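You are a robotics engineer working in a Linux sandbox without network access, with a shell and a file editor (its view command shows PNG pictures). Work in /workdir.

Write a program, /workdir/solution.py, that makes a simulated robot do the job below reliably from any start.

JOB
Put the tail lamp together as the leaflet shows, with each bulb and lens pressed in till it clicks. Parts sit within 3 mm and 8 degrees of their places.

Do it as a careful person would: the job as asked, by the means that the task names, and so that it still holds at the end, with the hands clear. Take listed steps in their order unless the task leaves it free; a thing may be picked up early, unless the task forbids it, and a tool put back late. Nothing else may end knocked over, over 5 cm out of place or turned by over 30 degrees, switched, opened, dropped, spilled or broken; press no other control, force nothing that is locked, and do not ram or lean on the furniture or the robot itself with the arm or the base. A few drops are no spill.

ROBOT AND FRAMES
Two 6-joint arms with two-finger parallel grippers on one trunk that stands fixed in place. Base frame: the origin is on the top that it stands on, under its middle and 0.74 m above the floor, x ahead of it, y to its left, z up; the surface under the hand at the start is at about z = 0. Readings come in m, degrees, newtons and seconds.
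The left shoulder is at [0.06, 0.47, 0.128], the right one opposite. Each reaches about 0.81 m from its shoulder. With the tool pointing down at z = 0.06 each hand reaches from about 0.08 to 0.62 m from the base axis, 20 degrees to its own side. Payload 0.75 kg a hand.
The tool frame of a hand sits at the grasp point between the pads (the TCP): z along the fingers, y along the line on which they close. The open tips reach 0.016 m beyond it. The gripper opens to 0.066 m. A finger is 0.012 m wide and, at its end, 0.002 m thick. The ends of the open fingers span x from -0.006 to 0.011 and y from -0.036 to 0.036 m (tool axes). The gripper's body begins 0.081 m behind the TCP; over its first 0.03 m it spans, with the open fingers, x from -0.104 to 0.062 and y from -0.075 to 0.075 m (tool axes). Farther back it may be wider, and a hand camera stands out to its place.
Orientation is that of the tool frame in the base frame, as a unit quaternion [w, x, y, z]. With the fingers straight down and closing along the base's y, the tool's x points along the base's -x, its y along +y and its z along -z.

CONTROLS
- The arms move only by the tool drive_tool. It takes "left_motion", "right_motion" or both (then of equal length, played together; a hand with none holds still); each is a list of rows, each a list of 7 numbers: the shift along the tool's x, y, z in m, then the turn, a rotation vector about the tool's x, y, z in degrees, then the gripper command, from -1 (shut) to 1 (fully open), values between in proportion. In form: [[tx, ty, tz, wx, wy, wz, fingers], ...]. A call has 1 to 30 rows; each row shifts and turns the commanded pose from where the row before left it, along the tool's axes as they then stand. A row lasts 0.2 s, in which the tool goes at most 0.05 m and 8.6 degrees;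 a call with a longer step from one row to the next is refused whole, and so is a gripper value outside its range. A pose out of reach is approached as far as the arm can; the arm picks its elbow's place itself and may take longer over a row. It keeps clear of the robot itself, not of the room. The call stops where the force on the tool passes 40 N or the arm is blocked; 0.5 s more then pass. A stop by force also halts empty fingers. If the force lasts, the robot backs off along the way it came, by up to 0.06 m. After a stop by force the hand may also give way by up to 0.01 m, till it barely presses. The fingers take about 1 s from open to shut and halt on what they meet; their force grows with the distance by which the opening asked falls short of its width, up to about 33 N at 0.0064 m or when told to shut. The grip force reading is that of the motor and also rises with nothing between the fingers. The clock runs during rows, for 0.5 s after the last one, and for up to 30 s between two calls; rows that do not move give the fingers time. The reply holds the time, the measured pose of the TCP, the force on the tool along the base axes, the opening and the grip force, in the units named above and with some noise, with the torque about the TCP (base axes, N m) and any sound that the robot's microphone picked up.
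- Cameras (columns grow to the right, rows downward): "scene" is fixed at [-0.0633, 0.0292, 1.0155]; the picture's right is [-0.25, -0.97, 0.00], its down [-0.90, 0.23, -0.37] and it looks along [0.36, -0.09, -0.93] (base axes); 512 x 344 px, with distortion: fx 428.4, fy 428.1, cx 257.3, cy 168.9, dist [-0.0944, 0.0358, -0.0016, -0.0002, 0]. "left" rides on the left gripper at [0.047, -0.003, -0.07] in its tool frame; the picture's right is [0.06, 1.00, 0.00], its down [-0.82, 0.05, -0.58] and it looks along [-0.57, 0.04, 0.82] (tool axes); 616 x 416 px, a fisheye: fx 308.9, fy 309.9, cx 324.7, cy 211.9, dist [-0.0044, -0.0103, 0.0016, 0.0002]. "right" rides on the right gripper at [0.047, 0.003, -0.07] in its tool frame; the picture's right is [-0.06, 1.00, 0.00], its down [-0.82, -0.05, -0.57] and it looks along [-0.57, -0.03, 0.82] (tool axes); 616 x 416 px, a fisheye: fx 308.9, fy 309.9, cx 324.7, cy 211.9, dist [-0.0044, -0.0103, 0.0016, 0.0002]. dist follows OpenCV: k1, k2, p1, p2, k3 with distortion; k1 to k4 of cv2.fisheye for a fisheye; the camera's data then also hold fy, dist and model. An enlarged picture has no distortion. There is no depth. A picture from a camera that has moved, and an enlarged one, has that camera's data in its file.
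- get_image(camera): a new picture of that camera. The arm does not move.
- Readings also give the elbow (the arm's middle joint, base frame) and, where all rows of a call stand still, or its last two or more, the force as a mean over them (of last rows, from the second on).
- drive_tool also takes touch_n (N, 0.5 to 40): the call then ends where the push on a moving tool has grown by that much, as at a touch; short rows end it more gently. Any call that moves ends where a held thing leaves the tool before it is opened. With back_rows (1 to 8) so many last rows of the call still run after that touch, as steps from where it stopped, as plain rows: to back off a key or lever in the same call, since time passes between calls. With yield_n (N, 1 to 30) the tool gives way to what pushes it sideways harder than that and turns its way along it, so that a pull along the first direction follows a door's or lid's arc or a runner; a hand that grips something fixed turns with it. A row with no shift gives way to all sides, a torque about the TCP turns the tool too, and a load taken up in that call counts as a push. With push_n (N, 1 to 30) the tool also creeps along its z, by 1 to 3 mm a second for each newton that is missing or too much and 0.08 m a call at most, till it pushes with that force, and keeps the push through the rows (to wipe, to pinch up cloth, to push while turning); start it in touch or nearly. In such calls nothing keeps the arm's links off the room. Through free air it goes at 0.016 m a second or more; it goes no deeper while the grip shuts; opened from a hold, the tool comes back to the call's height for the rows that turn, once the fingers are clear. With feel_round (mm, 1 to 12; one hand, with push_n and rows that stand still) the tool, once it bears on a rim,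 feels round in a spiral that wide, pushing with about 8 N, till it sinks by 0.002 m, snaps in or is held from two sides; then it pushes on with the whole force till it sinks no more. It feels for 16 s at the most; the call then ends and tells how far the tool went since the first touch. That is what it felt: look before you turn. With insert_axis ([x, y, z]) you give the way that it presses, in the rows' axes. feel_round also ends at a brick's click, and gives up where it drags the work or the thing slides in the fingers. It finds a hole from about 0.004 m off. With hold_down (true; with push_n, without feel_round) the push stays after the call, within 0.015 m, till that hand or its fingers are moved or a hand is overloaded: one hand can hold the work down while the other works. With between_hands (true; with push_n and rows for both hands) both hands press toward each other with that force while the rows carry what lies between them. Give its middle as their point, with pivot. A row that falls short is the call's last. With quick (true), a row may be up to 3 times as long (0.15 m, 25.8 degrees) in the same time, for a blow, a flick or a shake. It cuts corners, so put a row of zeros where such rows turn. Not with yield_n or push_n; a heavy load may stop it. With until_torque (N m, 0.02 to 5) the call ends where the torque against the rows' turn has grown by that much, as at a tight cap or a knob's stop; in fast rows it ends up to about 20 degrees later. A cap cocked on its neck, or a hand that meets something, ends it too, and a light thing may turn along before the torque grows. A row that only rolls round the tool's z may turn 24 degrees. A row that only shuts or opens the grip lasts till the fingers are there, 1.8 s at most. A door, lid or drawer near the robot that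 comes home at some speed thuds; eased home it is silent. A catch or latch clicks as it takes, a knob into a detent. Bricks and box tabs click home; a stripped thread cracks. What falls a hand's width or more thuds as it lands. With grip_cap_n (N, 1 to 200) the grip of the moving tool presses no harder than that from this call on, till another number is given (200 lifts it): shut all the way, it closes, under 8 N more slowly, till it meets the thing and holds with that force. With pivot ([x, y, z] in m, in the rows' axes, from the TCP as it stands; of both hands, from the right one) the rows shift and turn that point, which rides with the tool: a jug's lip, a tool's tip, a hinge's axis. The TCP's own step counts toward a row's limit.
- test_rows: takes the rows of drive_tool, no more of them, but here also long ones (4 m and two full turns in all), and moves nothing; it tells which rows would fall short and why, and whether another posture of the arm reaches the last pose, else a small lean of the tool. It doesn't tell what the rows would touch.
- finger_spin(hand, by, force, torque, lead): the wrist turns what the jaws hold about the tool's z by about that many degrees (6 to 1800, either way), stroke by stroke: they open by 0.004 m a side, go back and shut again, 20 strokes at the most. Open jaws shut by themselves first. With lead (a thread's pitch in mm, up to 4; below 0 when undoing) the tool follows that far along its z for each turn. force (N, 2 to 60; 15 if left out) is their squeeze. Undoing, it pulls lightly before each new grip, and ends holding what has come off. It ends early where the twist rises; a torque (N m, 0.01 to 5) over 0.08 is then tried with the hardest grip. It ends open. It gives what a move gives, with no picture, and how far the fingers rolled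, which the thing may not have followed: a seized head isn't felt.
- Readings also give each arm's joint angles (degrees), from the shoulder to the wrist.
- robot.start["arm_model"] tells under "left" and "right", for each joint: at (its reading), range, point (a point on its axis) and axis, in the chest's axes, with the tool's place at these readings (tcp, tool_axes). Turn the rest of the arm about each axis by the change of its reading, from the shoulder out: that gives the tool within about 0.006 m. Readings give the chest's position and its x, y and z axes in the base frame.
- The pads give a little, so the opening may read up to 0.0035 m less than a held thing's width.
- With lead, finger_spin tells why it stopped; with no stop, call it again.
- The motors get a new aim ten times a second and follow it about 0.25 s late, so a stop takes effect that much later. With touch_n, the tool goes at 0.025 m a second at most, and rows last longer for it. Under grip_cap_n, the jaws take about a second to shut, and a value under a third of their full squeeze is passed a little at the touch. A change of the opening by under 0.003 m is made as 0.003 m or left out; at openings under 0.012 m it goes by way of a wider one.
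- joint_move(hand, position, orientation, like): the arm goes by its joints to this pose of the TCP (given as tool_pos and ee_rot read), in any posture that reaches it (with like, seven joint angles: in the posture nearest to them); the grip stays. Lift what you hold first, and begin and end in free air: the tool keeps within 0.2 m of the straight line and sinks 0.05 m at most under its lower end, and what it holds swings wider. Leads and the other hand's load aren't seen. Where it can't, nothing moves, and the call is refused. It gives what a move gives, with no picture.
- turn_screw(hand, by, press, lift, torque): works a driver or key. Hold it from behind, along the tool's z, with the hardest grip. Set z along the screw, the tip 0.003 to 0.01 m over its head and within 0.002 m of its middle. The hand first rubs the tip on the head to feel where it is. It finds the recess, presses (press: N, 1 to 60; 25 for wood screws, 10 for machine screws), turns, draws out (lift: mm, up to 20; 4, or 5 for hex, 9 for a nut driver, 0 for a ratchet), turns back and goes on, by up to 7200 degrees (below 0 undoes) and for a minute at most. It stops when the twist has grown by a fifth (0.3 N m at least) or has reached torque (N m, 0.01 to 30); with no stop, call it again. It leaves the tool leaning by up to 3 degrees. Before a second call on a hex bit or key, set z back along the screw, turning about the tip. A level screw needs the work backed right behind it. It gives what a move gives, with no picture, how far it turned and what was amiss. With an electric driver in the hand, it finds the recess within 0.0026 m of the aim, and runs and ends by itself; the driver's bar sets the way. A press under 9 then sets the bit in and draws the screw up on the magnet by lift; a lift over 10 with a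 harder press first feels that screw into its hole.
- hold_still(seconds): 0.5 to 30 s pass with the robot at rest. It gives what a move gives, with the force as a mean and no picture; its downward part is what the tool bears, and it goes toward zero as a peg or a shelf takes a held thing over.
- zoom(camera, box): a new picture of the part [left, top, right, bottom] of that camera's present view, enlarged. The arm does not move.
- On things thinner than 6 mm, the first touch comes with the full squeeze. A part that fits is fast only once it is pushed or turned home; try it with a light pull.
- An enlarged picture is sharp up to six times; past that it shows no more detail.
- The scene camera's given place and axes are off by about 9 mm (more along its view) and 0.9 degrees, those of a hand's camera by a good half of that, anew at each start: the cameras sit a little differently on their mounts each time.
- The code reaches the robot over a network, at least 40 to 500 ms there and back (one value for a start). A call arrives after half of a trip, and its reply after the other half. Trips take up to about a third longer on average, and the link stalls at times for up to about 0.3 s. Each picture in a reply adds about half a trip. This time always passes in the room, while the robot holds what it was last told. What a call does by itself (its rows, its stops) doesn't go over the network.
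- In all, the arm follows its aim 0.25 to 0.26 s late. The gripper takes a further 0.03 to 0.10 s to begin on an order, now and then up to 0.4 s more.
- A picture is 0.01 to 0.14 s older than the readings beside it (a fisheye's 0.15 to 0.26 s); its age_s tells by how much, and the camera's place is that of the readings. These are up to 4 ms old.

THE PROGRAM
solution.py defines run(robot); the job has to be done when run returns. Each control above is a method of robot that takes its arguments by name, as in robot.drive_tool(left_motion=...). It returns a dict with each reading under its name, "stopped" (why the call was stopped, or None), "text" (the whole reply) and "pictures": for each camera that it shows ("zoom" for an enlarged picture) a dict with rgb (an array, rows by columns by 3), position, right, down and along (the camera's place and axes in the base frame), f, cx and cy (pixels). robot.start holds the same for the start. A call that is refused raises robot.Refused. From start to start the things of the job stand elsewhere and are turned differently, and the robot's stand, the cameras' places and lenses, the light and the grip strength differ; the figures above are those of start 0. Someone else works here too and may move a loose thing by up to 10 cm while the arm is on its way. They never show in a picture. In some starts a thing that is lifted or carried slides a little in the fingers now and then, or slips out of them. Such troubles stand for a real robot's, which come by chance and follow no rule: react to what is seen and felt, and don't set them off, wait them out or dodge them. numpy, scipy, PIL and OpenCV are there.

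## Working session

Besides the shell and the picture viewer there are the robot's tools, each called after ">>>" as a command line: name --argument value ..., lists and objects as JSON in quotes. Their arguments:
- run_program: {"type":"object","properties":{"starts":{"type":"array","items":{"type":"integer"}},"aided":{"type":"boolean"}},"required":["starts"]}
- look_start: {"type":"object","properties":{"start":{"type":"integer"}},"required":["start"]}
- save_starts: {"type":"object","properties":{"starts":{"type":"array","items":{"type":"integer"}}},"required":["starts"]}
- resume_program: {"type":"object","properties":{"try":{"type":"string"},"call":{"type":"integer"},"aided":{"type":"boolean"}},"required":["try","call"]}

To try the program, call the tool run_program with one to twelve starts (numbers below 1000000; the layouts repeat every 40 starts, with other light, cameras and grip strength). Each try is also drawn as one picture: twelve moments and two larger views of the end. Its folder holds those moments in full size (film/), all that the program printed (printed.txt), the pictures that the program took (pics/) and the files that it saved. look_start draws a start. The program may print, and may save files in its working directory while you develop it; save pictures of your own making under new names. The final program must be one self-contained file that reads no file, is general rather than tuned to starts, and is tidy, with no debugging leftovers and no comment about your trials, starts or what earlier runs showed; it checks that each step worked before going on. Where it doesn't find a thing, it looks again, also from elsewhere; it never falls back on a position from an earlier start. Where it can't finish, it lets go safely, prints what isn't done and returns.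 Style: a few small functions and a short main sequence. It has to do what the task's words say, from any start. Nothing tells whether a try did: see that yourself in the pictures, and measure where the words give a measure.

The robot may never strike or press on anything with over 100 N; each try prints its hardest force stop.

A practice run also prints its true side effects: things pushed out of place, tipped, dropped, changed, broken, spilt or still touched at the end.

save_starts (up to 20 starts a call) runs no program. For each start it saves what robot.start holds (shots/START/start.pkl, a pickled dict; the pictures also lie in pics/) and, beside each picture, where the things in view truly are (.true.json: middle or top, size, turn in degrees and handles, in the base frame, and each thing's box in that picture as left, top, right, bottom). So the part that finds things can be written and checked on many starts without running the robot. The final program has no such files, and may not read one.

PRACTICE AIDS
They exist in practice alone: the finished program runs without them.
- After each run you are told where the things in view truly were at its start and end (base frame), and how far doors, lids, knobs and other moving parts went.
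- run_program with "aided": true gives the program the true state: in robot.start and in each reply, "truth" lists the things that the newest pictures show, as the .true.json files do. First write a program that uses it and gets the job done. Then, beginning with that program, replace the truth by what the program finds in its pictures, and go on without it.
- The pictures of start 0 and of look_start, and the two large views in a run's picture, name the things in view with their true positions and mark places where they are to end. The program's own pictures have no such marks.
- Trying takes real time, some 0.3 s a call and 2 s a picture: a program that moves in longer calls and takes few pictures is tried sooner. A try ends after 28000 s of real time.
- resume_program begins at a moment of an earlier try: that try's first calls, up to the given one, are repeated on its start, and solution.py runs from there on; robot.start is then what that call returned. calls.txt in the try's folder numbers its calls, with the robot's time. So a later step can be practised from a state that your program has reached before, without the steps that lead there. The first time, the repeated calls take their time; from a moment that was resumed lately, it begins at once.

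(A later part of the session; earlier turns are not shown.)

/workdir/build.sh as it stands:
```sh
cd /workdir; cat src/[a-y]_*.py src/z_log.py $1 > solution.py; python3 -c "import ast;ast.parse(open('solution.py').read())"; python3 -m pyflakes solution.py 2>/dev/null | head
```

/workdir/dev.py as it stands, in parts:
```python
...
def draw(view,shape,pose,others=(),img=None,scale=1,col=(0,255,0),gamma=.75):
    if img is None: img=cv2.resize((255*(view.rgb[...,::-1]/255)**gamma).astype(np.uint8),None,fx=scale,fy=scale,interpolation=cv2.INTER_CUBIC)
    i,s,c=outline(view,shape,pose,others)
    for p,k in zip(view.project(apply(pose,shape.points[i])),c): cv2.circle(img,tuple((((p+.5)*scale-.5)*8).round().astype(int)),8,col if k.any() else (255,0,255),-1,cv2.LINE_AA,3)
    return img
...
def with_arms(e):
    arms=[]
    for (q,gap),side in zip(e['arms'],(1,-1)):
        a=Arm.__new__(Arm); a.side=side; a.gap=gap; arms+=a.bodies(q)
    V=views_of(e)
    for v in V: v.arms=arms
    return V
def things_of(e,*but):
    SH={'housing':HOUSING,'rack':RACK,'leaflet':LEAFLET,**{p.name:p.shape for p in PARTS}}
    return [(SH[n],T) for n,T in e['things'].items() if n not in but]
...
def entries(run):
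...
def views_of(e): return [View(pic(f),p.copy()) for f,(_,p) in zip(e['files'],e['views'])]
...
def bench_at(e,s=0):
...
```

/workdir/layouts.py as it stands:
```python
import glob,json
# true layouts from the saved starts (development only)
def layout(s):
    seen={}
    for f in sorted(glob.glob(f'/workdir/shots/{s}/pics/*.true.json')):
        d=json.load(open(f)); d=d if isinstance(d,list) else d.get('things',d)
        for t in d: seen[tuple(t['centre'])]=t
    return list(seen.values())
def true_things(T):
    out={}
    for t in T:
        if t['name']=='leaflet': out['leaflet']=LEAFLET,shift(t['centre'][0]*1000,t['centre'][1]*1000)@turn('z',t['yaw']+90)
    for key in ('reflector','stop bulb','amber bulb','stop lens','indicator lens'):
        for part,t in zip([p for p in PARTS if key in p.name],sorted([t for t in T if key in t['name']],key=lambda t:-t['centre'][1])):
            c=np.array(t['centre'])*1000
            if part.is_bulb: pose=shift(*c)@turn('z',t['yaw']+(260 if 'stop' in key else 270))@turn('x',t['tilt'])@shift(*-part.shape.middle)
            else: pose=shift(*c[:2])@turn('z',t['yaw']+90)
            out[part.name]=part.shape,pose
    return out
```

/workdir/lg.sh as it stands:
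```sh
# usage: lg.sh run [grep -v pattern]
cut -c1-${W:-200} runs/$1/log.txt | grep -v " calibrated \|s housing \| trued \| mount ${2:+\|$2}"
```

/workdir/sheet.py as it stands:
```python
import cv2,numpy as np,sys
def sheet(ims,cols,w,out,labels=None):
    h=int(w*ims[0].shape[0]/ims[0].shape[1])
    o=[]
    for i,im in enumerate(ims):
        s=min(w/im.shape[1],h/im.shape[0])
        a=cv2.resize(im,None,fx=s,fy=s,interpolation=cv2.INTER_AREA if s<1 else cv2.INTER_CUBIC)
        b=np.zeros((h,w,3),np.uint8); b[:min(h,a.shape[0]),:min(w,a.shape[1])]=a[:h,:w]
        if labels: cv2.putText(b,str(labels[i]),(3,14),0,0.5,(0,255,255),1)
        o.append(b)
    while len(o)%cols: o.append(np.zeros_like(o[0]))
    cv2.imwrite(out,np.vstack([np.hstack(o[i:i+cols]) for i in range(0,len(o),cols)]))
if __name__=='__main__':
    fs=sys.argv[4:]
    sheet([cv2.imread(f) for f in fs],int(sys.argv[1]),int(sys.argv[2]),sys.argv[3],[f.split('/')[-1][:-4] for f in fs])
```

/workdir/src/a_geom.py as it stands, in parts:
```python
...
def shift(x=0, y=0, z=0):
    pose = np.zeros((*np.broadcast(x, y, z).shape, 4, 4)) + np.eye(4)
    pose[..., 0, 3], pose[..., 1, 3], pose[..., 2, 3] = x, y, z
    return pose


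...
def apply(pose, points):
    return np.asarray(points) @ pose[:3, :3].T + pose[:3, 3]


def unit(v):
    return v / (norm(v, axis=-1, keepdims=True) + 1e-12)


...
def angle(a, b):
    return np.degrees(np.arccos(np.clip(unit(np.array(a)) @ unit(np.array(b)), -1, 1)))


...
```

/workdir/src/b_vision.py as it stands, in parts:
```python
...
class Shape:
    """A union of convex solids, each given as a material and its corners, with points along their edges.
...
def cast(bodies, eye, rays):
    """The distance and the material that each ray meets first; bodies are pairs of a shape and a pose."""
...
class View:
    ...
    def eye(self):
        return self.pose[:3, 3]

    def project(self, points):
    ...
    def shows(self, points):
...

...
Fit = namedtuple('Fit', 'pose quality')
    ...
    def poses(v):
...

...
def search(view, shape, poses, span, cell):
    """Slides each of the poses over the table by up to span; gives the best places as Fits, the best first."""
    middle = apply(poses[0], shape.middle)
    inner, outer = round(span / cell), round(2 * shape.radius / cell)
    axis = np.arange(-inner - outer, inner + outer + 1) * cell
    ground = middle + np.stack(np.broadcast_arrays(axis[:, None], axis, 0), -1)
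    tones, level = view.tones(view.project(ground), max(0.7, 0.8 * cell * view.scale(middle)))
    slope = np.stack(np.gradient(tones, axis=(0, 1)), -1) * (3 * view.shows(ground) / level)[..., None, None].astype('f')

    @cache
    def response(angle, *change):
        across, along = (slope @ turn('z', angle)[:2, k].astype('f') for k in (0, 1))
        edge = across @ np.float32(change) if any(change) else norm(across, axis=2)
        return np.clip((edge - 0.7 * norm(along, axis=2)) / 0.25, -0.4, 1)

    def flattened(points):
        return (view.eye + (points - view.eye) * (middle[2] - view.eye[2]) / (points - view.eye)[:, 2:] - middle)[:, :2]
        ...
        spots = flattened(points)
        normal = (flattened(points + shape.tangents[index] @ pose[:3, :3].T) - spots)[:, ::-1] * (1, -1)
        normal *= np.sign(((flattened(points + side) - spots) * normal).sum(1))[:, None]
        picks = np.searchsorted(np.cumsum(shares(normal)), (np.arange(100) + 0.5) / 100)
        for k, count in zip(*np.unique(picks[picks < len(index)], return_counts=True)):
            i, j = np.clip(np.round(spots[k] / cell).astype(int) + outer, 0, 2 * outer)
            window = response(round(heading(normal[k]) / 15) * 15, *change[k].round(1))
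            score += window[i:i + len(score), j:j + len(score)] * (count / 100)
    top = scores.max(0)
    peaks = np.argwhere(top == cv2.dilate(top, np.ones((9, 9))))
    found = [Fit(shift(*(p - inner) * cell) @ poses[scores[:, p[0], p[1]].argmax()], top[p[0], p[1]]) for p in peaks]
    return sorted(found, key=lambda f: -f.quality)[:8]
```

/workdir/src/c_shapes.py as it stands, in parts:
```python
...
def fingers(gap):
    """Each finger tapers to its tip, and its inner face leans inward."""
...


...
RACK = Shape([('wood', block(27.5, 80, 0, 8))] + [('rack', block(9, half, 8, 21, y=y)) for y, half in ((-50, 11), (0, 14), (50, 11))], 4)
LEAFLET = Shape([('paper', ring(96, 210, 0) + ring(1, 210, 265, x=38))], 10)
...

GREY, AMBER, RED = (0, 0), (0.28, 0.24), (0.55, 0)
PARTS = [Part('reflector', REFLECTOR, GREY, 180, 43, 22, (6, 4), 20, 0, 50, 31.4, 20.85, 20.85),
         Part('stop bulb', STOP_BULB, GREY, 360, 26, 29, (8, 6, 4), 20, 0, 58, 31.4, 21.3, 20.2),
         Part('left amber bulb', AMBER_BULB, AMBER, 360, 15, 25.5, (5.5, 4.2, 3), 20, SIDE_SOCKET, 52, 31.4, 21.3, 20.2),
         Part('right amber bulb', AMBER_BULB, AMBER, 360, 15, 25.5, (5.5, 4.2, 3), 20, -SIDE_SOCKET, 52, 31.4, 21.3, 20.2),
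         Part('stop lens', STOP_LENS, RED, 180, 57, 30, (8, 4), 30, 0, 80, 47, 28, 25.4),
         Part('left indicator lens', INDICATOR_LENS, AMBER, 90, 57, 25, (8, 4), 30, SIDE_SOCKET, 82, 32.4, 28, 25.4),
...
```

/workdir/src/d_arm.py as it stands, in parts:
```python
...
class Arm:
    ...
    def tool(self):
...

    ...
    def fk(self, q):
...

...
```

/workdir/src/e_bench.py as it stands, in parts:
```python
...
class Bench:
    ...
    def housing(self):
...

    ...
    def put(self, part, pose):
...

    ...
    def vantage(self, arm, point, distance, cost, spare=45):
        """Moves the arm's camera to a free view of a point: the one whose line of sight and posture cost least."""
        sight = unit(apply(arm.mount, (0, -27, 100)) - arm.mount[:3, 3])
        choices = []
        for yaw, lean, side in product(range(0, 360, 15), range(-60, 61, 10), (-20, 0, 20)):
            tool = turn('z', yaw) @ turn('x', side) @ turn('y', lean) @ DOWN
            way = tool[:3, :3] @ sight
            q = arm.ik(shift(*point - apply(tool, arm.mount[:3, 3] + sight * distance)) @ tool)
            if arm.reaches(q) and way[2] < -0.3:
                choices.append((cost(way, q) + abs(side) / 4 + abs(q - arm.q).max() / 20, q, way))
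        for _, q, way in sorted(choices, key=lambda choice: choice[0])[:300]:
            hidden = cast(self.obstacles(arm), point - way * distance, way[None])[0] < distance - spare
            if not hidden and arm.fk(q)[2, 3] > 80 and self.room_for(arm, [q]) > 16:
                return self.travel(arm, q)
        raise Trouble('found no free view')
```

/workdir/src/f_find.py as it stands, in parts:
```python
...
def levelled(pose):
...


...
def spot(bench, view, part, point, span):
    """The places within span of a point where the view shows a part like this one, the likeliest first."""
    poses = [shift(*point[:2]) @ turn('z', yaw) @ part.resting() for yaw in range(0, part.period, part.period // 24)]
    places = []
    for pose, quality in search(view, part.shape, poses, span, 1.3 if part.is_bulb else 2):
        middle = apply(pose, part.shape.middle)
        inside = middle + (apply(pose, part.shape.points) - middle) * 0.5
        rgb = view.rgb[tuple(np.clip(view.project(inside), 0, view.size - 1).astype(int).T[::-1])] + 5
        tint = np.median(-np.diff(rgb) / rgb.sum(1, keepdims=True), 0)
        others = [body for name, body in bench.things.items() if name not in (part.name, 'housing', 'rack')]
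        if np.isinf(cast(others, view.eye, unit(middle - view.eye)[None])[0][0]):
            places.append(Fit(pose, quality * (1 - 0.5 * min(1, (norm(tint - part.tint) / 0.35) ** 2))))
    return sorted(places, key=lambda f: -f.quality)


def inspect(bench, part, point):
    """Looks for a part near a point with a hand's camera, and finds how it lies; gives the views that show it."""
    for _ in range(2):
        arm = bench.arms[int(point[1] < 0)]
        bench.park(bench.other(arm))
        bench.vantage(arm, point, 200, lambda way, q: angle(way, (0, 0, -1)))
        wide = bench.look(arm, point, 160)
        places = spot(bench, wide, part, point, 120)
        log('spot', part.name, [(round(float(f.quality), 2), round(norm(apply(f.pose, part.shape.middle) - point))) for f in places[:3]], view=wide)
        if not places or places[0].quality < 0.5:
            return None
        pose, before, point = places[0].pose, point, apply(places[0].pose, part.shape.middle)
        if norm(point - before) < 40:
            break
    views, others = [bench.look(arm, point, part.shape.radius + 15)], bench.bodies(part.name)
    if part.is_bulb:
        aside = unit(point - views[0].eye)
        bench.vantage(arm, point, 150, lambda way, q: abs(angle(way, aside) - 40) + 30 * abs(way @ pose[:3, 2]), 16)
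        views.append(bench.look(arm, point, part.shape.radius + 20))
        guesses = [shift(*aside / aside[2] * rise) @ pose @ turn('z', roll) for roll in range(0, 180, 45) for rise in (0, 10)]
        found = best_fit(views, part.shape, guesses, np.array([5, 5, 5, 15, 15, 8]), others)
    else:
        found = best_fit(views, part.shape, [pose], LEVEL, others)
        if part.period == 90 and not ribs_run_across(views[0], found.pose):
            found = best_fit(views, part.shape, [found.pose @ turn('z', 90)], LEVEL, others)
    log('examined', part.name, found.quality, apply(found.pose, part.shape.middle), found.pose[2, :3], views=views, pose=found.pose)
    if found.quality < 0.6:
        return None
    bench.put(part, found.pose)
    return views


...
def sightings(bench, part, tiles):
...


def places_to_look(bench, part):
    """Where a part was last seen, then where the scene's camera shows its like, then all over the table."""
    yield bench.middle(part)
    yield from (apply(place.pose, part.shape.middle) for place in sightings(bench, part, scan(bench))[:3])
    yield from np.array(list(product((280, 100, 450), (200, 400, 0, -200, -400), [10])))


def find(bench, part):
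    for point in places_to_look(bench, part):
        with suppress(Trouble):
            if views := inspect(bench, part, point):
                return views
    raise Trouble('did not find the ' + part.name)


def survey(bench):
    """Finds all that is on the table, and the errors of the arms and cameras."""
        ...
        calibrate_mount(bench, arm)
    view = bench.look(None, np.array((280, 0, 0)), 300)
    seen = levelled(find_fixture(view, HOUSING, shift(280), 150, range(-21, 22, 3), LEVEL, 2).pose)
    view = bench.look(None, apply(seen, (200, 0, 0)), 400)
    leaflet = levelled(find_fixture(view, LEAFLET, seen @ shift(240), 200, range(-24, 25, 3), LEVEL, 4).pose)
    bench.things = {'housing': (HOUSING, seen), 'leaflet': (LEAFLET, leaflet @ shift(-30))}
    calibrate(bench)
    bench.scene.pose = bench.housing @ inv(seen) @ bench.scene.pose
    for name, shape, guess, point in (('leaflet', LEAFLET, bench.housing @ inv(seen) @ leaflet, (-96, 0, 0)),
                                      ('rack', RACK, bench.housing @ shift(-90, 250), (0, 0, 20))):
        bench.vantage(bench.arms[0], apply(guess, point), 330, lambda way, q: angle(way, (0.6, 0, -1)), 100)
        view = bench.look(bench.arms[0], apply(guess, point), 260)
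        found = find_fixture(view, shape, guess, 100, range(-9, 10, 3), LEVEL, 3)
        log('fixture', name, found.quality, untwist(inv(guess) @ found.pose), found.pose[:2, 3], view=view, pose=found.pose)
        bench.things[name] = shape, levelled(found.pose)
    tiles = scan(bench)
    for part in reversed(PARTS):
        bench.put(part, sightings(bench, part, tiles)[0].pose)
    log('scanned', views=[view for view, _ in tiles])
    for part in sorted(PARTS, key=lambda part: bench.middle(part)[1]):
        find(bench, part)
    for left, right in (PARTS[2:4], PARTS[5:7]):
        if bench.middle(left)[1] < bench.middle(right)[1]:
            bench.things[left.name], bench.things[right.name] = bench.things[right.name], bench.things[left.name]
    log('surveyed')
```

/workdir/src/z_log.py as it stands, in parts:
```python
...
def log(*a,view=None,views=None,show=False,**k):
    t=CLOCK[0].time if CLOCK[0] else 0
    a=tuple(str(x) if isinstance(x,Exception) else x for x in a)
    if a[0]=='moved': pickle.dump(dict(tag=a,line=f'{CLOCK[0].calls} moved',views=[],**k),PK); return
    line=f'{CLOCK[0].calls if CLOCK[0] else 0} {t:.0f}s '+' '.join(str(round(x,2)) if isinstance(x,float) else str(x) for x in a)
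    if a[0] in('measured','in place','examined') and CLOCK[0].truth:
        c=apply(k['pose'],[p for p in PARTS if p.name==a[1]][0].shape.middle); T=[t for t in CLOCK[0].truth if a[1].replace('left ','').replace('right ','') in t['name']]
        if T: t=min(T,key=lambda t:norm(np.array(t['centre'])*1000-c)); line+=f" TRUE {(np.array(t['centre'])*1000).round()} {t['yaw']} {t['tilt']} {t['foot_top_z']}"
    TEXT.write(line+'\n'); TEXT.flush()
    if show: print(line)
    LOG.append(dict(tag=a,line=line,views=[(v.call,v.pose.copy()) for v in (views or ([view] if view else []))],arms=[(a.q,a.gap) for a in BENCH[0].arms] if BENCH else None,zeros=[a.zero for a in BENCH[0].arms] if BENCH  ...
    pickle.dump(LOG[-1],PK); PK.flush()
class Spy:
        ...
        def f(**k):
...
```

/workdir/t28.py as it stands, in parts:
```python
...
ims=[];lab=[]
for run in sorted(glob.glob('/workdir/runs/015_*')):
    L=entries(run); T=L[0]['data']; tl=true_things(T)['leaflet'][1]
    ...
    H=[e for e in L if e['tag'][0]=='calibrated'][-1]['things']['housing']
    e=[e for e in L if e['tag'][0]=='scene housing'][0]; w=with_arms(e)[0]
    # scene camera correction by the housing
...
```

```bash
cd /workdir && cat > t30.py <<'E'
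import os; os.environ['PARTS']='a b c d e f g'
from dev import *
ims=[];lab=[]
for run in ('016_start6','016_start29'):
    L=entries(run)
    for e in L:
        if e['tag'][0]=='fixture': ims.append(draw(views_of(e)[0],LEAFLET if e['tag'][1]=='leaflet' else RACK,e['pose'])); lab.append(e['line'][:30])
        if e['tag'][0]=='scanned': print({n:T[:2,3].round().tolist() for n,T in e['things'].items()})
    for name in ('stop lens','left indicator lens'):
        e=[e for e in L if e['tag'][:2]==('spot',name)][0]; v=views_of(e)[0]; im=None
        for S,T in things_of(e,'housing'): im=draw(v,S,T,img=im)
        ims.append(im); lab.append(name)
        part=[p for p in PARTS if p.name==name][0]; rgb=v.rgb[tuple(np.clip(v.project(apply(e['things'][name],part.shape.middle+(part.shape.points-part.shape.middle)*.5)),0,v.size-1).astype(int).T[::-1])]+5
        print(name,np.median(rgb,0),np.median(-np.diff(rgb)/rgb.sum(1,keepdims=True),0))
sheet(ims,4,480,'v/a.png',lab)
E
python3 t30.py
```

```text
{'housing': [314.0, 31.0], 'leaflet': [576.0, 107.0], 'rack': [226.0, 276.0], 'right indicator lens': [272.0, -280.0], 'left indicator lens': [404.0, -246.0], 'stop lens': [114.0, -68.0], 'right amber bulb': [378.0, 221.0], 'left amber bulb': [319.0, 339.0], 'stop bulb': [123.0, 175.0], 'reflector': [404.0, -10.0]}
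stop lens [204.5 148.  143. ] [0.11 0.01]
left indicator lens [203. 123.  67.] [0.2  0.14]
{'housing': [270.0, -21.0], 'leaflet': [536.0, -36.0], 'rack': [184.0, 226.0], 'right indicator lens': [164.0, -336.0], 'left indicator lens': [200.0, -258.0], 'stop lens': [320.0, -234.0], 'right amber bulb': [391.0, -92.0], 'left amber bulb': [52.0, 224.0], 'stop bulb': [312.0, 286.0], 'reflector': [308.0, 278.0]}
stop lens [190. 108. 103.] [0.2  0.01]
left indicator lens [233. 146.  80.] [0.2  0.15]
```

View /workdir/v/a.png

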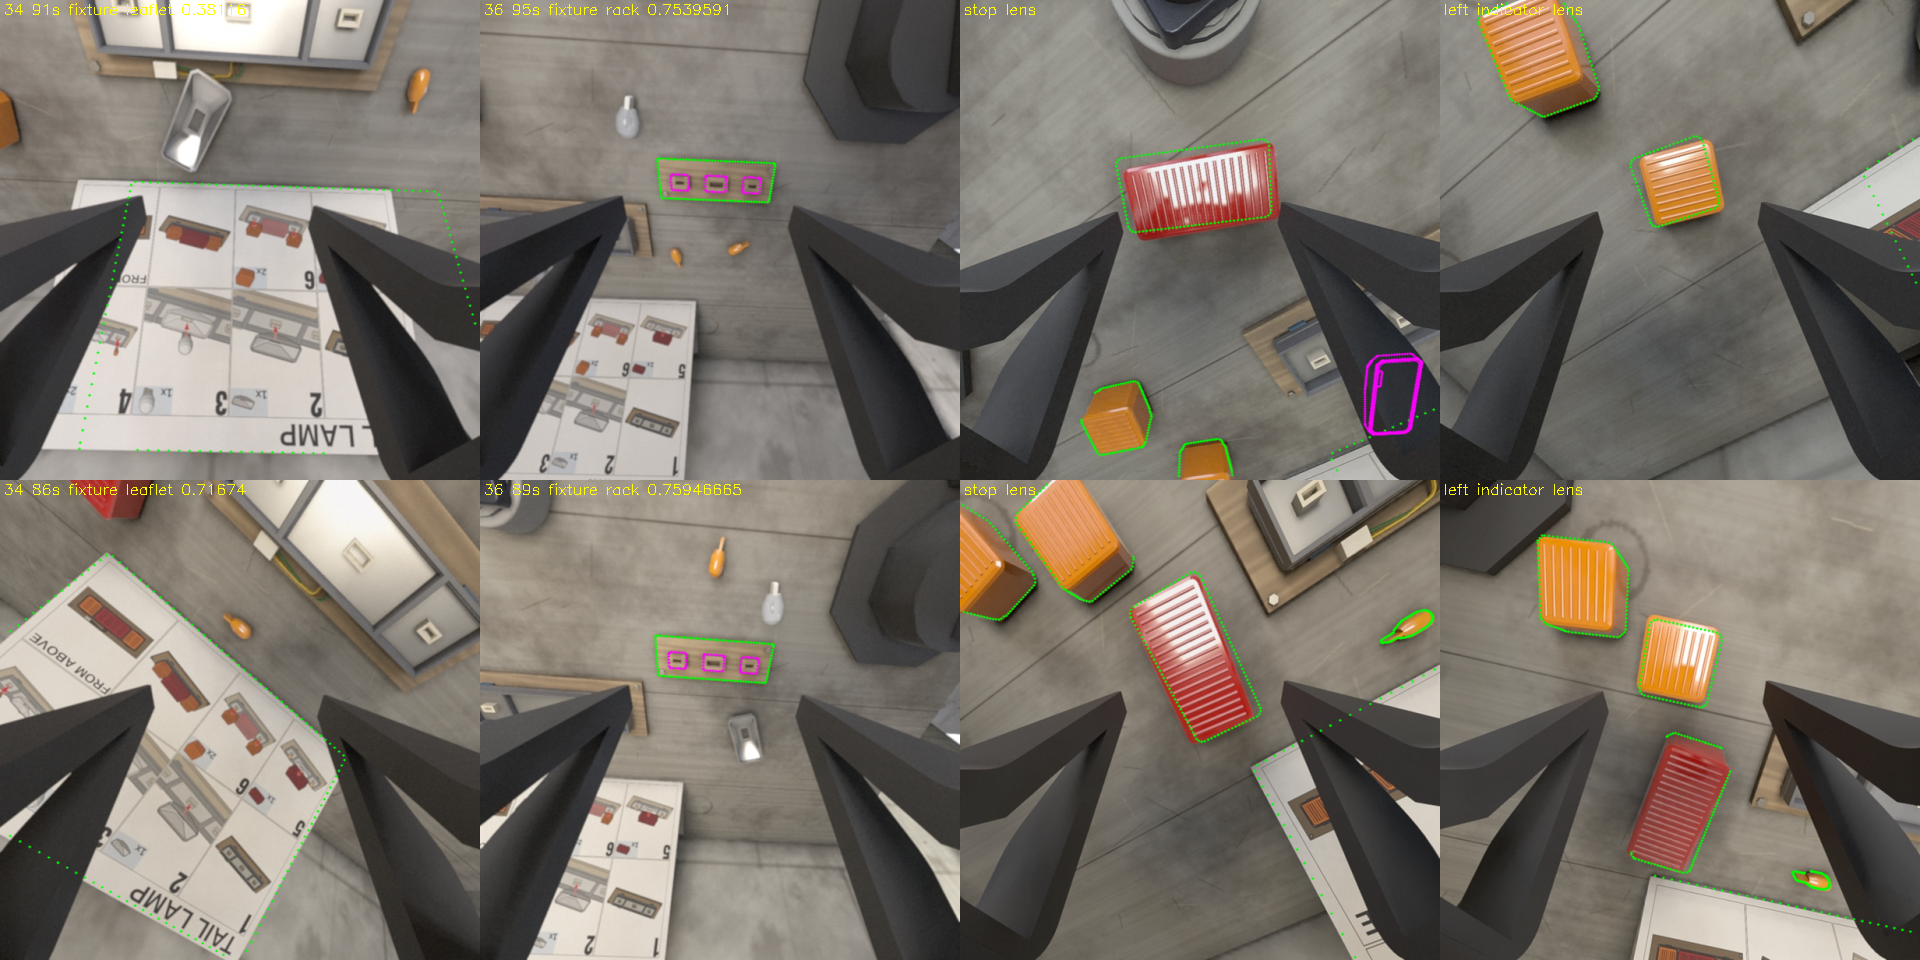

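```bash
cd /workdir && cat > ed.py <<'E'
def sub(p,old,new,cnt=1):
    p='/workdir/src/'+[f for f in __import__('os').listdir('/workdir/src') if f.startswith(p)][0] if len(p)==1 else p
    s=open(p).read(); assert old in s,(p,old); open(p,'w').write(s.replace(old,new,cnt))
def between(p,a,b,new):
    p='/workdir/src/'+[f for f in __import__('os').listdir('/workdir/src') if f.startswith(p)][0] if len(p)==1 else p
    s=open(p).read(); i=s.index(a); j=s.index(b,i) if b else len(s); open(p,'w').write(s[:i]+new+s[j:])
E
python3 - <<'E'
from ed import *
sub('b',"""    slope = np.stack(np.gradient(tones, axis=(0, 1)), -1) * (3 * view.shows(ground) / level)[..., None, None].astype('f')
""","""    free = np.isinf(cast(view.arms, view.eye, unit(ground - view.eye).reshape(-1, 3))[0]).reshape(level.shape)
    shown = cv2.erode(np.float32(free & view.shows(ground)), np.ones((5, 5)))
    slope = np.stack(np.gradient(tones, axis=(0, 1)), -1) * (3 * shown / level)[..., None, None]
""")
sub('b',"peaks = np.argwhere(top == cv2.dilate(top, np.ones((9, 9))))","peaks = np.argwhere((top == cv2.dilate(top, np.ones((int(shape.radius / cell / 2) * 2 + 1,) * 2))) & (top > 0.1))")
sub('b',"return sorted(found, key=lambda f: -f.quality)[:8]","return sorted(found, key=lambda f: -f.quality)[:12] or [Fit(poses[0], 0)]")
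between('f',"    places = []\n","def inspect",'''    others = [body for name, body in bench.things.items() if name not in (part.name, 'housing', 'rack')]
    places, white = [], np.median(view.rgb[::8, ::8], (0, 1))
    for pose, quality in search(view, part.shape, poses, span, 1.3 if part.is_bulb else 2):
        middle = apply(pose, part.shape.middle)
        inside = middle + (apply(pose, part.shape.points) - middle) * 0.7
        rgb = (view.rgb[tuple(np.clip(view.project(inside), 0, view.size - 1).astype(int).T[::-1])] + 5) / white
        tints = -np.diff(rgb) / rgb.sum(1, keepdims=True)
        tint = np.median(tints[tints.sum(1) >= np.median(tints.sum(1))], 0)
        if np.isinf(cast(others, view.eye, unit(middle - view.eye)[None])[0][0]):
            places.append(Fit(pose, quality * (1 - 0.5 * min(1, (norm(tint - part.tint) / 0.35) ** 2))))
            log('tint', quality, tint, middle)
    return sorted(places, key=lambda f: -f.quality)


''')
sub('f',"""    for name, shape, guess, point in (('leaflet', LEAFLET, bench.housing @ inv(seen) @ leaflet, (-96, 0, 0)),
                                      ('rack', RACK, bench.housing @ shift(-90, 250), (0, 0, 20))):""","""    for name, shape, guess, point, span in (('leaflet', LEAFLET, bench.housing @ inv(seen) @ leaflet, (-96, 0, 0), 24),
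                                            ('rack', RACK, bench.housing @ shift(-90, 250), (0, 0, 20), 100)):""")
sub('f',"guess, 100, range(-9","guess, span, range(-9")
sub('f',"for part in reversed(PARTS):","for part in sorted(PARTS, key=lambda part: -part.shape.radius):")
sub('f',"""        with suppress(Trouble):
            if views := inspect(bench, part, point):
                return views
""","""        try:
            if views := inspect(bench, part, point):
                return views
        except Trouble as trouble:
            log('no look', trouble)
""")
E
cat > t31.py <<'E'
import os; os.environ['PARTS']='a b c d e f g'
from dev import *
exec(open('layouts.py').read())
PN={p.name:p for p in PARTS}; T={}
def lg(*a,**k):
    if a[0]=='tint': cur.append(a[1:])
for run in ('016_start6','016_start29'):
    L=entries(run); seen=set(); TT=layout(int(run.split('t')[-1])%40)
    for e in L:
        if e['tag'][0]=='spot':
            part=PN[e['tag'][1]]; b=bench_at(e); NS['log']=lg; cur=[]; v=views_of(e)[0]; a=min(b.arms,key=lambda a:norm(a.tool[:3,3]-v.eye)); v.arms=[(Shape(fingers(66),99),a.tool)]
            d=v.pose[:3,2]; pt=v.eye-d*v.eye[2]/d[2]; pt=b.middle(part)
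            if not v.shows(pt[None])[0] or (part.name,0) in seen and (part.name,1) in seen: continue
            seen.add((part.name,int((part.name,0) in seen)))
            P=spot(b,v,part,pt,120); print(part.name,[round(float(f.quality),2) for f in P[:3]],[(round(float(q),2),t.round(2).tolist(),round(norm(m-pt))) for q,t,m in cur[:2]])
L=entries('016_start29'); e=[e for e in L if e['tag'][:2]==('spot','right amber bulb')][0]; b=bench_at(e); part=PN['right amber bulb']; arm=b.arms[1]
arm.follow=lambda *a:print('follow',a)
point=b.middle(part); pose=b.pose(part); aside=unit(point-(arm.tool@arm.mount)[:3,3])
b.vantage(arm, point, 150, lambda way, q: abs(angle(way, aside) - 40) + 30 * abs(way @ pose[:3, 2]), 16)
E
python3 t31.py 2>&1 | tail -22
```

```text
right indicator lens [0.96, 0.96, 0.96] [(0.97, [0.2199999988079071, 0.18000000715255737], 6), (0.97, [0.25, 0.2199999988079071], 6)]
left indicator lens [0.96, 0.96, 0.96] [(0.97, [0.23999999463558197, 0.2199999988079071], 3), (0.97, [0.23999999463558197, 0.20999999344348907], 4)]
stop lens [0.78, 0.07, 0.07] [(0.89, [0.3799999952316284, -0.0], 6), (0.14, [-0.019999999552965164, -0.0], 121)]
stop lens [0.82, 0.11, 0.06] [(0.98, [0.3499999940395355, -0.009999999776482582], 6), (0.22, [-0.009999999776482582, -0.0], 139)]
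right indicator lens [0.96, 0.96, 0.95] [(0.97, [0.23000000417232513, 0.27000001072883606], 7), (0.97, [0.20000000298023224, 0.20000000298023224], 6)]
left indicator lens [0.95, 0.94, 0.91] [(0.97, [0.20000000298023224, 0.20000000298023224], 6), (0.97, [0.20999999344348907, 0.20999999344348907], 4)]
left indicator lens [0.91, 0.91] [(0.97, [0.18000000715255737, 0.17000000178813934], 7), (0.97, [0.17000000178813934, 0.17000000178813934], 6)]
stop lens [0.81, 0.2, 0.16] [(0.96, [0.36000001430511475, -0.009999999776482582], 3), (0.4, [0.029999999329447746, 0.03999999910593033], 117)]
stop lens [0.89, 0.18, 0.11] [(0.95, [0.4300000071525574, -0.009999999776482582], 4), (0.36, [0.029999999329447746, 0.03999999910593033], 104)]
right amber bulb [0.89, 0.72, 0.38] [(0.94, [0.17000000178813934, 0.20000000298023224], 2), (0.76, [0.17000000178813934, 0.1899999976158142], 13)]
right amber bulb [0.87, 0.48, 0.36] [(0.93, [0.17000000178813934, 0.20000000298023224], 2), (0.64, [0.03999999910593033, 0.1899999976158142], 89)]
Traceback (most recent call last):
  File "/workdir/t31.py", line 19, in <module>
    b.vantage(arm, point, 150, lambda way, q: abs(angle(way, aside) - 40) + 30 * abs(way @ pose[:3, 2]), 16)
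    ~~~~~~~~~^^^^^^^^^^^^^^^^^^^^^^^^^^^^^^^^^^^^^^^^^^^^^^^^^^^^^^^^^^^^^^^^^^^^^^^^^^^^^^^^^^^^^^^^^^^^^^^
  File "/workdir/src/e_bench.py", line 114, in vantage
    raise Trouble('found no free view')
Trouble: found no free view
```

```bash
cd /workdir && python3 - <<'E'
from ed import *
sub('b',"    top = scores.max(0)\n","    top = 0.99 * scores.max(0) + 0.01 * cv2.GaussianBlur(scores.max(0), (0, 0), 2)\n")
sub('b',"-f.quality)[:12]","-f.quality)[:8]")
sub('c',"(0.28, 0.24), (0.55, 0)","(0.24, 0.23), (0.48, 0)")
sub('f',"/ 0.35) ** 2","/ 0.3) ** 2")
sub('f',"            log('tint', quality, tint, middle)\n","            log('tint', quality, tint, middle)\n")
sub('e',"key=lambda choice: choice[0])[:300]:","key=lambda choice: choice[0]):")
sub('src/z_log.py',"    if a[0]=='moved'","    if a[0]=='tint': return\n    if a[0]=='moved'")
E
cat > t32.py <<'E'
import os; os.environ['PARTS']='a b c d e f g'
from dev import *
exec(open('layouts.py').read())
from multiprocessing import Pool
def one(run):
    L=entries(run); true=true_things(L[0]['data']); E=[e for e in L if e['tag'][0]=='tile']; tiles=[(with_arms(e)[0],np.array((*e['tag'][1:3],0))) for e in E]
    e=[e for e in L if e['tag'][0]=='calibrated'][-1]; b=bench_at(e); seen=levelled([e for e in L if e['tag'][0]=='scene housing'][0]['pose'])
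    for v,_ in tiles: v.pose=b.housing@inv(seen)@v.pose
    b.things={'housing':b.things['housing'],'leaflet':true['leaflet'],'rack':(RACK,b.housing@shift(-91,246))}; out=run[-2:]; cur=[]
    NS['log']=lambda *a,**k:cur.append(a[1:])
    for part in sorted(PARTS,key=lambda p:-p.shape.radius):
        cur.clear(); P=sightings(b,part,tiles); b.put(part,P[0].pose)
        dist=lambda f:min([norm(apply(f.pose,part.shape.middle)-apply(T,S.middle)) for S,T in true.values() if S is part.shape]+[999])
        bad=[f for f in P if dist(f)>30]; t=min(cur,key=lambda c:norm(c[2]-b.middle(part)))[1]
        out+=f" | {part.name[:1]}{part.name[-4:]} {P[0].quality:.2f}({dist(P[0]):.0f}){bad[0].quality:.2f} {t[0]:.2f},{t[1]:.2f}"
    return out
for o in Pool(2).imap(one,sorted(glob.glob('/workdir/runs/015_*'))): print(o,flush=True)
E
OMP_NUM_THREADS=1 OPENBLAS_NUM_THREADS=1 python3 t32.py
```

```text
42 | slens 0.97(18)0.35 0.54,0.00 | rctor 0.86(4)0.74 -0.00,-0.00 | llens 0.98(14)0.44 0.23,0.24 | rlens 0.96(20)0.44 0.26,0.28 | sbulb 0.80(12)0.52 -0.02,-0.04 | lbulb 0.94(14)0.39 0.16,0.21 | rbulb 0.93(12)0.39 0.18,0.25
44 | slens 0.92(4)0.47 0.51,0.02 | rctor 0.83(186)0.83 0.04,0.05 | llens 0.94(4)0.41 0.20,0.30 | rlens 0.83(2)0.41 0.10,0.15 | sbulb 0.68(4)0.37 -0.03,-0.05 | lbulb 0.92(4)0.39 0.13,0.23 | rbulb 0.89(4)0.39 0.15,0.22
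45 | slens 0.99(8)0.28 0.48,0.00 | rctor 0.82(12)0.74 -0.01,-0.02 | llens 0.98(7)0.51 0.22,0.22 | rlens 0.97(6)0.51 0.20,0.21 | sbulb 0.79(8)0.57 -0.01,-0.01 | lbulb 0.96(7)0.35 0.18,0.24 | rbulb 0.91(10)0.35 0.16,0.19
46 | slens 0.83(6)0.35 0.32,-0.01 | rctor 0.93(5)0.74 -0.01,-0.01 | llens 0.98(4)0.43 0.23,0.24 | rlens 0.98(1)0.43 0.23,0.21 | sbulb 0.88(8)0.50 -0.02,-0.03 | lbulb 0.93(7)0.34 0.17,0.23 | rbulb 0.89(8)0.34 0.17,0.23
48 | slens 0.93(11)0.49 0.56,0.01 | rctor 0.90(18)0.76 -0.01,-0.02 | llens 0.97(8)0.44 0.24,0.26 | rlens 0.96(7)0.44 0.23,0.28 | sbulb 0.74(15)0.49 -0.02,-0.04 | lbulb 0.94(15)0.40 0.19,0.26 | rbulb 0.90(17)0.40 0.19,0.25
49 | slens 0.91(6)0.35 0.52,0.00 | rctor 0.81(4)0.71 -0.01,-0.01 | llens 0.97(5)0.42 0.22,0.24 | rlens 0.88(5)0.42 0.24,0.28 | sbulb 0.87(5)0.47 -0.03,-0.04 | lbulb 0.93(14)0.35 0.17,0.25 | rbulb 0.90(11)0.35 0.18,0.27
50 | slens 0.88(5)0.33 0.55,0.01 | rctor 0.81(11)0.76 -0.01,-0.02 | llens 0.97(9)0.43 0.22,0.26 | rlens 0.74(6)0.43 0.09,0.11 | sbulb 0.63(5)0.42 -0.03,-0.03 | lbulb 0.90(8)0.36 0.19,0.25 | rbulb 0.82(3)0.36 0.13,0.19
51 | slens 0.95(7)0.46 0.54,0.01 | rctor 0.81(2)0.76 -0.01,-0.01 | llens 0.97(6)0.45 0.25,0.26 | rlens 0.93(5)0.45 0.19,0.16 | sbulb 0.83(3)0.48 -0.02,-0.03 | lbulb 0.92(8)0.36 0.17,0.23 | rbulb 0.92(3)0.36 0.18,0.24
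52 | slens 0.96(15)0.43 0.53,0.00 | rctor 0.93(12)0.73 -0.01,-0.02 | llens 0.97(9)0.42 0.21,0.22 | rlens 0.95(10)0.42 0.23,0.24 | sbulb 0.86(9)0.46 -0.03,-0.04 | lbulb 0.93(12)0.40 0.19,0.25 | rbulb 0.91(11)0.40 0.17,0.23
53 | slens 0.98(17)0.33 0.46,0.00 | rctor 0.87(18)0.77 -0.02,-0.02 | llens 0.98(18)0.35 0.22,0.22 | rlens 0.97(23)0.35 0.23,0.27 | sbulb 0.82(16)0.47 -0.02,-0.04 | lbulb 0.90(17)0.40 0.17,0.23 | rbulb 0.85(20)0.40 0.17,0.26
54 | slens 0.94(15)0.40 0.51,0.00 | rctor 0.98(6)0.75 -0.00,-0.02 | llens 0.98(17)0.45 0.24,0.24 | rlens 0.97(14)0.45 0.22,0.26 | sbulb 0.71(10)0.51 -0.02,-0.03 | lbulb 0.92(11)0.43 0.17,0.22 | rbulb 0.89(9)0.43 0.16,0.21
55 | slens 0.88(9)0.30 0.49,0.00 | rctor 0.78(13)0.71 -0.02,-0.02 | llens 0.95(5)0.40 0.26,0.29 | rlens 0.93(4)0.40 0.17,0.16 | sbulb 0.91(5)0.48 -0.03,-0.03 | lbulb 0.95(15)0.56 0.20,0.22 | rbulb 0.92(7)0.56 0.18,0.23
```

```bash
cd /workdir && python3 - <<'E'
from ed import *
between('f',"        if np.isinf(cast(others, view.eye","    return sorted(places","""        sight = view.eye, unit(middle - view.eye)[None]
        if np.isinf(cast(others, *sight)[0][0]):
            likelihood = 1 if cast([bench.things['housing']], *sight)[1][0] in ('table', 'wood') else 0.75
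            places.append(Fit(pose, quality * likelihood * (1 - 0.5 * min(1, (norm(tint - part.tint) / 0.3) ** 2))))
            log('tint', quality, tint, middle)
""")
E
sh build.sh
```

```text
(no output)
```

>>> run_program --starts '[6,29]' --aided true

```text
start 6: the program ran to its end; ended at 306 s after 134 calls; force stops 0; side effects: none; picture: runs/017_start6/film.png
truly, at the start (base frame, m): lamp reflector middle [0.404, -0.013, 0.013], turned 151.0 degrees; stop bulb middle [0.15, 0.165, 0.013], turned 176.0 degrees; amber bulb middle [0.336, 0.317, 0.008], turned 126.0 degrees; amber bulb middle [0.364, 0.212, 0.008], turned 16.0 degrees; stop lens middle [0.12, -0.066, 0.023], turned -114.0 degrees; indicator lens middle [0.273, -0.278, 0.02], turned 162.0 degrees; indicator lens middle [0.403, -0.243, 0.02], turned 160.0 degrees; leaflet middle [0.576, 0.036, 0.133], turned -89.0 degrees
truly, at the end (base frame, m): lamp reflector middle [0.404, -0.013, 0.013], turned 151.0 degrees; stop bulb middle [0.161, 0.232, 0.013], turned 63.0 degrees; amber bulb middle [0.336, 0.317, 0.008], turned 126.0 degrees; amber bulb middle [0.364, 0.212, 0.008], turned 16.0 degrees; stop lens middle [0.12, -0.066, 0.023], turned -114.0 degrees; indicator lens middle [0.273, -0.278, 0.02], turned 162.0 degrees; indicator lens middle [0.403, -0.243, 0.02], turned 160.0 degrees
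Not done: reflector, stop bulb, left amber bulb, right amber bulb, stop lens, left indicator lens, right indicator lens (did not find the left amber bulb).

start 29: the program ran to its end; ended at 241 s after 112 calls; force stops 0; side effects: none; picture: runs/017_start29/film.png
truly, at the start (base frame, m): lamp reflector middle [0.301, 0.288, 0.013], turned -161.0 degrees; stop bulb middle [0.098, 0.292, 0.013], turned -162.0 degrees; amber bulb middle [0.057, 0.222, 0.008], turned 168.0 degrees; amber bulb middle [0.388, -0.068, 0.008], turned -90.0 degrees; stop lens middle [0.319, -0.234, 0.023], turned 172.0 degrees; indicator lens middle [0.162, -0.34, 0.02], turned -84.0 degrees; indicator lens middle [0.196, -0.26, 0.02], turned 91.0 degrees; leaflet middle [0.527, -0.031, 0.133], turned -90.0 degrees
truly, at the end (base frame, m): lamp reflector middle [0.301, 0.288, 0.013], turned -161.0 degrees; stop bulb middle [0.098, 0.292, 0.013], turned -162.0 degrees; amber bulb middle [0.057, 0.222, 0.008], turned 168.0 degrees; amber bulb middle [0.388, -0.068, 0.008], turned -90.0 degrees; stop lens middle [0.319, -0.234, 0.023], turned 172.0 degrees; indicator lens middle [0.162, -0.34, 0.02], turned -84.0 degrees; indicator lens middle [0.196, -0.26, 0.02], turned 91.0 degrees
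Not done: reflector, stop bulb, left amber bulb, right amber bulb, stop lens, left indicator lens, right indicator lens (did not find the right amber bulb).
```

```bash
cd /workdir && sh lg.sh 017_start6 | head -24;  sh lg.sh 017_start29 | head -20
```

```text
34 92s fixture leaflet 0.3127774 [-3.4 -3.5  1.8 -0.4 -0.1 -0.5] [574.1  39.5]
36 96s fixture rack 0.76319516 [ 3.1 -3.6  0.   0.  -0.   0.3] [222.8 276.3]
43 100s scanned
45 134s spot left indicator lens [(0.95, 9)]
46 134s examined left indicator lens 0.96 [ 275.4 -278.    19.3] [-0. -0.  1.] TRUE [ 273. -278.   20.] 162.0 0 [0.0, 0.039]
48 137s spot right indicator lens [(0.96, 8), (0.06, 111)]
49 137s examined right indicator lens 0.97 [ 404.9 -241.5   18.1] [-0.  0.  1.] TRUE [ 403. -243.   20.] 160.0 0 [0.0, 0.039]
51 142s spot stop lens [(0.84, 2), (0.07, 119), (0.06, 86)]
52 142s examined stop lens 0.95 [118.2 -68.   23.5] [-0.  0.  1.] TRUE [120. -66.  23.] -114.0 0 [0.0, 0.046]
54 146s spot reflector [(0.94, 2), (0.56, 100), (0.49, 71)]
55 146s examined reflector 0.98 [401.3 -11.9  12.1] [-0.  0.  1.] TRUE [404. -13.  13.] 151.0 0 [0.0, 0.026]
58 154s spot stop bulb [(0.91, 5), (0.22, 20), (0.22, 109)]
61 159s examined stop bulb 0.5 [147.4 167.4  12.3] [ 0.  1. -0.] TRUE [161. 232.  13.] 63.0 90 [-0.004, 0.03]
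70 178s spot stop bulb [(0.59, 8), (0.35, 134), (0.28, 81)]
73 182s examined stop bulb 0.8 [158.6 234.   13.3] [ 0.9 -0.4 -0. ] TRUE [161. 232.  13.] 63.0 90 [-0.004, 0.03]
75 189s spot left amber bulb [(0.88, 5), (0.33, 165), (0.29, 147)]
76 189s no look found no free view
85 206s spot left amber bulb [(0.89, 5), (0.26, 167), (0.26, 62)]
86 206s no look found no free view
89 214s spot left amber bulb []
91 217s spot left amber bulb []
94 223s spot left amber bulb [(0.87, 85), (0.26, 67), (0.26, 44)]
96 226s spot left amber bulb [(0.92, 2), (0.28, 63), (0.27, 58)]
97 226s no look found no free view
34 88s fixture leaflet 0.5950783 [-2.5  6.9  1.1  0.2 -0.1  0.2] [535.5 -35.1]
36 91s fixture rack 0.77014464 [-0.3 -6.1  0.1  0.  -0.  -0.1] [184.2 224. ]
43 94s scanned
45 128s spot right indicator lens [(0.96, 6), (0.1, 123), (0.09, 88)]
46 128s examined right indicator lens 0.96 [ 160.8 -340.6   18.8] [ 0. -0.  1.] TRUE [ 162. -340.   20.] -84.0 0 [0.0, 0.039]
48 130s spot left indicator lens [(0.94, 4), (0.13, 145), (0.07, 159)]
49 130s examined left indicator lens 0.96 [ 196.7 -261.4   18.6] [0. 0. 1.] TRUE [ 196. -260.   20.] 91.0 0 [0.0, 0.039]
51 132s spot stop lens [(0.85, 2), (0.14, 120), (0.13, 120)]
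52 132s examined stop lens 0.95 [ 319.2 -238.3   22.2] [-0. -0.  1.] TRUE [ 319. -234.   23.] 172.0 0 [0.0, 0.046]
54 136s spot right amber bulb [(0.91, 2), (0.72, 13), (0.34, 92)]
55 136s no look found no free view
64 151s spot right amber bulb [(0.9, 3), (0.49, 88), (0.33, 108)]
65 151s no look found no free view
67 154s spot right amber bulb [(0.88, 87), (0.75, 82), (0.46, 8)]
69 156s spot right amber bulb [(0.9, 3), (0.49, 93), (0.32, 104)]
70 156s no look found no free view
72 159s spot right amber bulb [(0.39, 117), (0.25, 70)]
75 166s spot right amber bulb [(0.28, 93), (0.25, 111), (0.25, 125)]
77 168s spot right amber bulb [(0.32, 135), (0.32, 143), (0.32, 134)]
79 172s spot right amber bulb [(0.44, 55), (0.41, 136), (0.3, 105)]
```

```bash
cd /workdir && python3 - <<'E'
from ed import *
sub('e',"arm.fk(q)[2, 3] > 80","arm.fk(q)[2, 3] > 60")
sub('f',"    if found.quality < 0.6:","    if found.quality < 0.65:")
sub('f',"    yield bench.middle(part)\n","    yield from [bench.middle(part)] * 2\n")
sub('f',"""        bench.vantage(arm, point, 150, lambda way, q: abs(angle(way, aside) - 40) + 30 * abs(way @ pose[:3, 2]), 16)
""","""        bench.put(part, pose)
        bench.vantage(arm, point, 160, lambda way, q: abs(angle(way, aside) - 40) + 30 * abs(way @ pose[:3, 2]), 20)
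""")
E
sh build.sh
```

```text
(no output)
```

>>> run_program --starts '[6,29]' --aided true

```text
start 6: the program ran to its end; ended at 780 s after 403 calls; force stops 0; side effects: none; picture: runs/018_start6/film.png
truly, at the start (base frame, m): lamp reflector middle [0.404, -0.013, 0.013], turned 151.0 degrees; stop bulb middle [0.15, 0.165, 0.013], turned 176.0 degrees; amber bulb middle [0.336, 0.317, 0.008], turned 126.0 degrees; amber bulb middle [0.364, 0.212, 0.008], turned 16.0 degrees; stop lens middle [0.12, -0.066, 0.023], turned -114.0 degrees; indicator lens middle [0.273, -0.278, 0.02], turned 162.0 degrees; indicator lens middle [0.403, -0.243, 0.02], turned 160.0 degrees; leaflet middle [0.576, 0.036, 0.133], turned -89.0 degrees
truly, at the end (base frame, m): lamp reflector middle [0.315, 0.03, 0.033], turned -90.0 degrees; stop bulb middle [0.219, 0.035, 0.013], turned -97.0 degrees; amber bulb middle [0.336, 0.317, 0.008], turned 126.0 degrees; amber bulb middle [0.364, 0.212, 0.008], turned 16.0 degrees; stop lens middle [0.12, -0.066, 0.023], turned -114.0 degrees; indicator lens middle [0.273, -0.278, 0.02], turned 162.0 degrees; indicator lens middle [0.403, -0.243, 0.02], turned 160.0 degrees
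Not done: stop bulb, left amber bulb, right amber bulb, stop lens, left indicator lens, right indicator lens (could not put the stop bulb in).

start 29: the program ran to its end; ended at 541 s after 274 calls; force stops 0; side effects: none; picture: runs/018_start29/film.png
truly, at the start (base frame, m): lamp reflector middle [0.301, 0.288, 0.013], turned -161.0 degrees; stop bulb middle [0.098, 0.292, 0.013], turned -162.0 degrees; amber bulb middle [0.057, 0.222, 0.008], turned 168.0 degrees; amber bulb middle [0.388, -0.068, 0.008], turned -90.0 degrees; stop lens middle [0.319, -0.234, 0.023], turned 172.0 degrees; indicator lens middle [0.162, -0.34, 0.02], turned -84.0 degrees; indicator lens middle [0.196, -0.26, 0.02], turned 91.0 degrees; leaflet middle [0.527, -0.031, 0.133], turned -90.0 degrees
truly, at the end (base frame, m): lamp reflector middle [0.265, -0.02, 0.033], turned 90.0 degrees; stop bulb middle [0.383, 0.003, 0.013], turned -83.0 degrees; amber bulb middle [0.057, 0.222, 0.008], turned 168.0 degrees; amber bulb middle [0.388, -0.068, 0.008], turned -90.0 degrees; stop lens middle [0.319, -0.234, 0.023], turned 172.0 degrees; indicator lens middle [0.162, -0.34, 0.02], turned -84.0 degrees; indicator lens middle [0.196, -0.26, 0.02], turned 91.0 degrees
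Not done: stop bulb, left amber bulb, right amber bulb, stop lens, left indicator lens, right indicator lens (could not put the stop bulb in).
```

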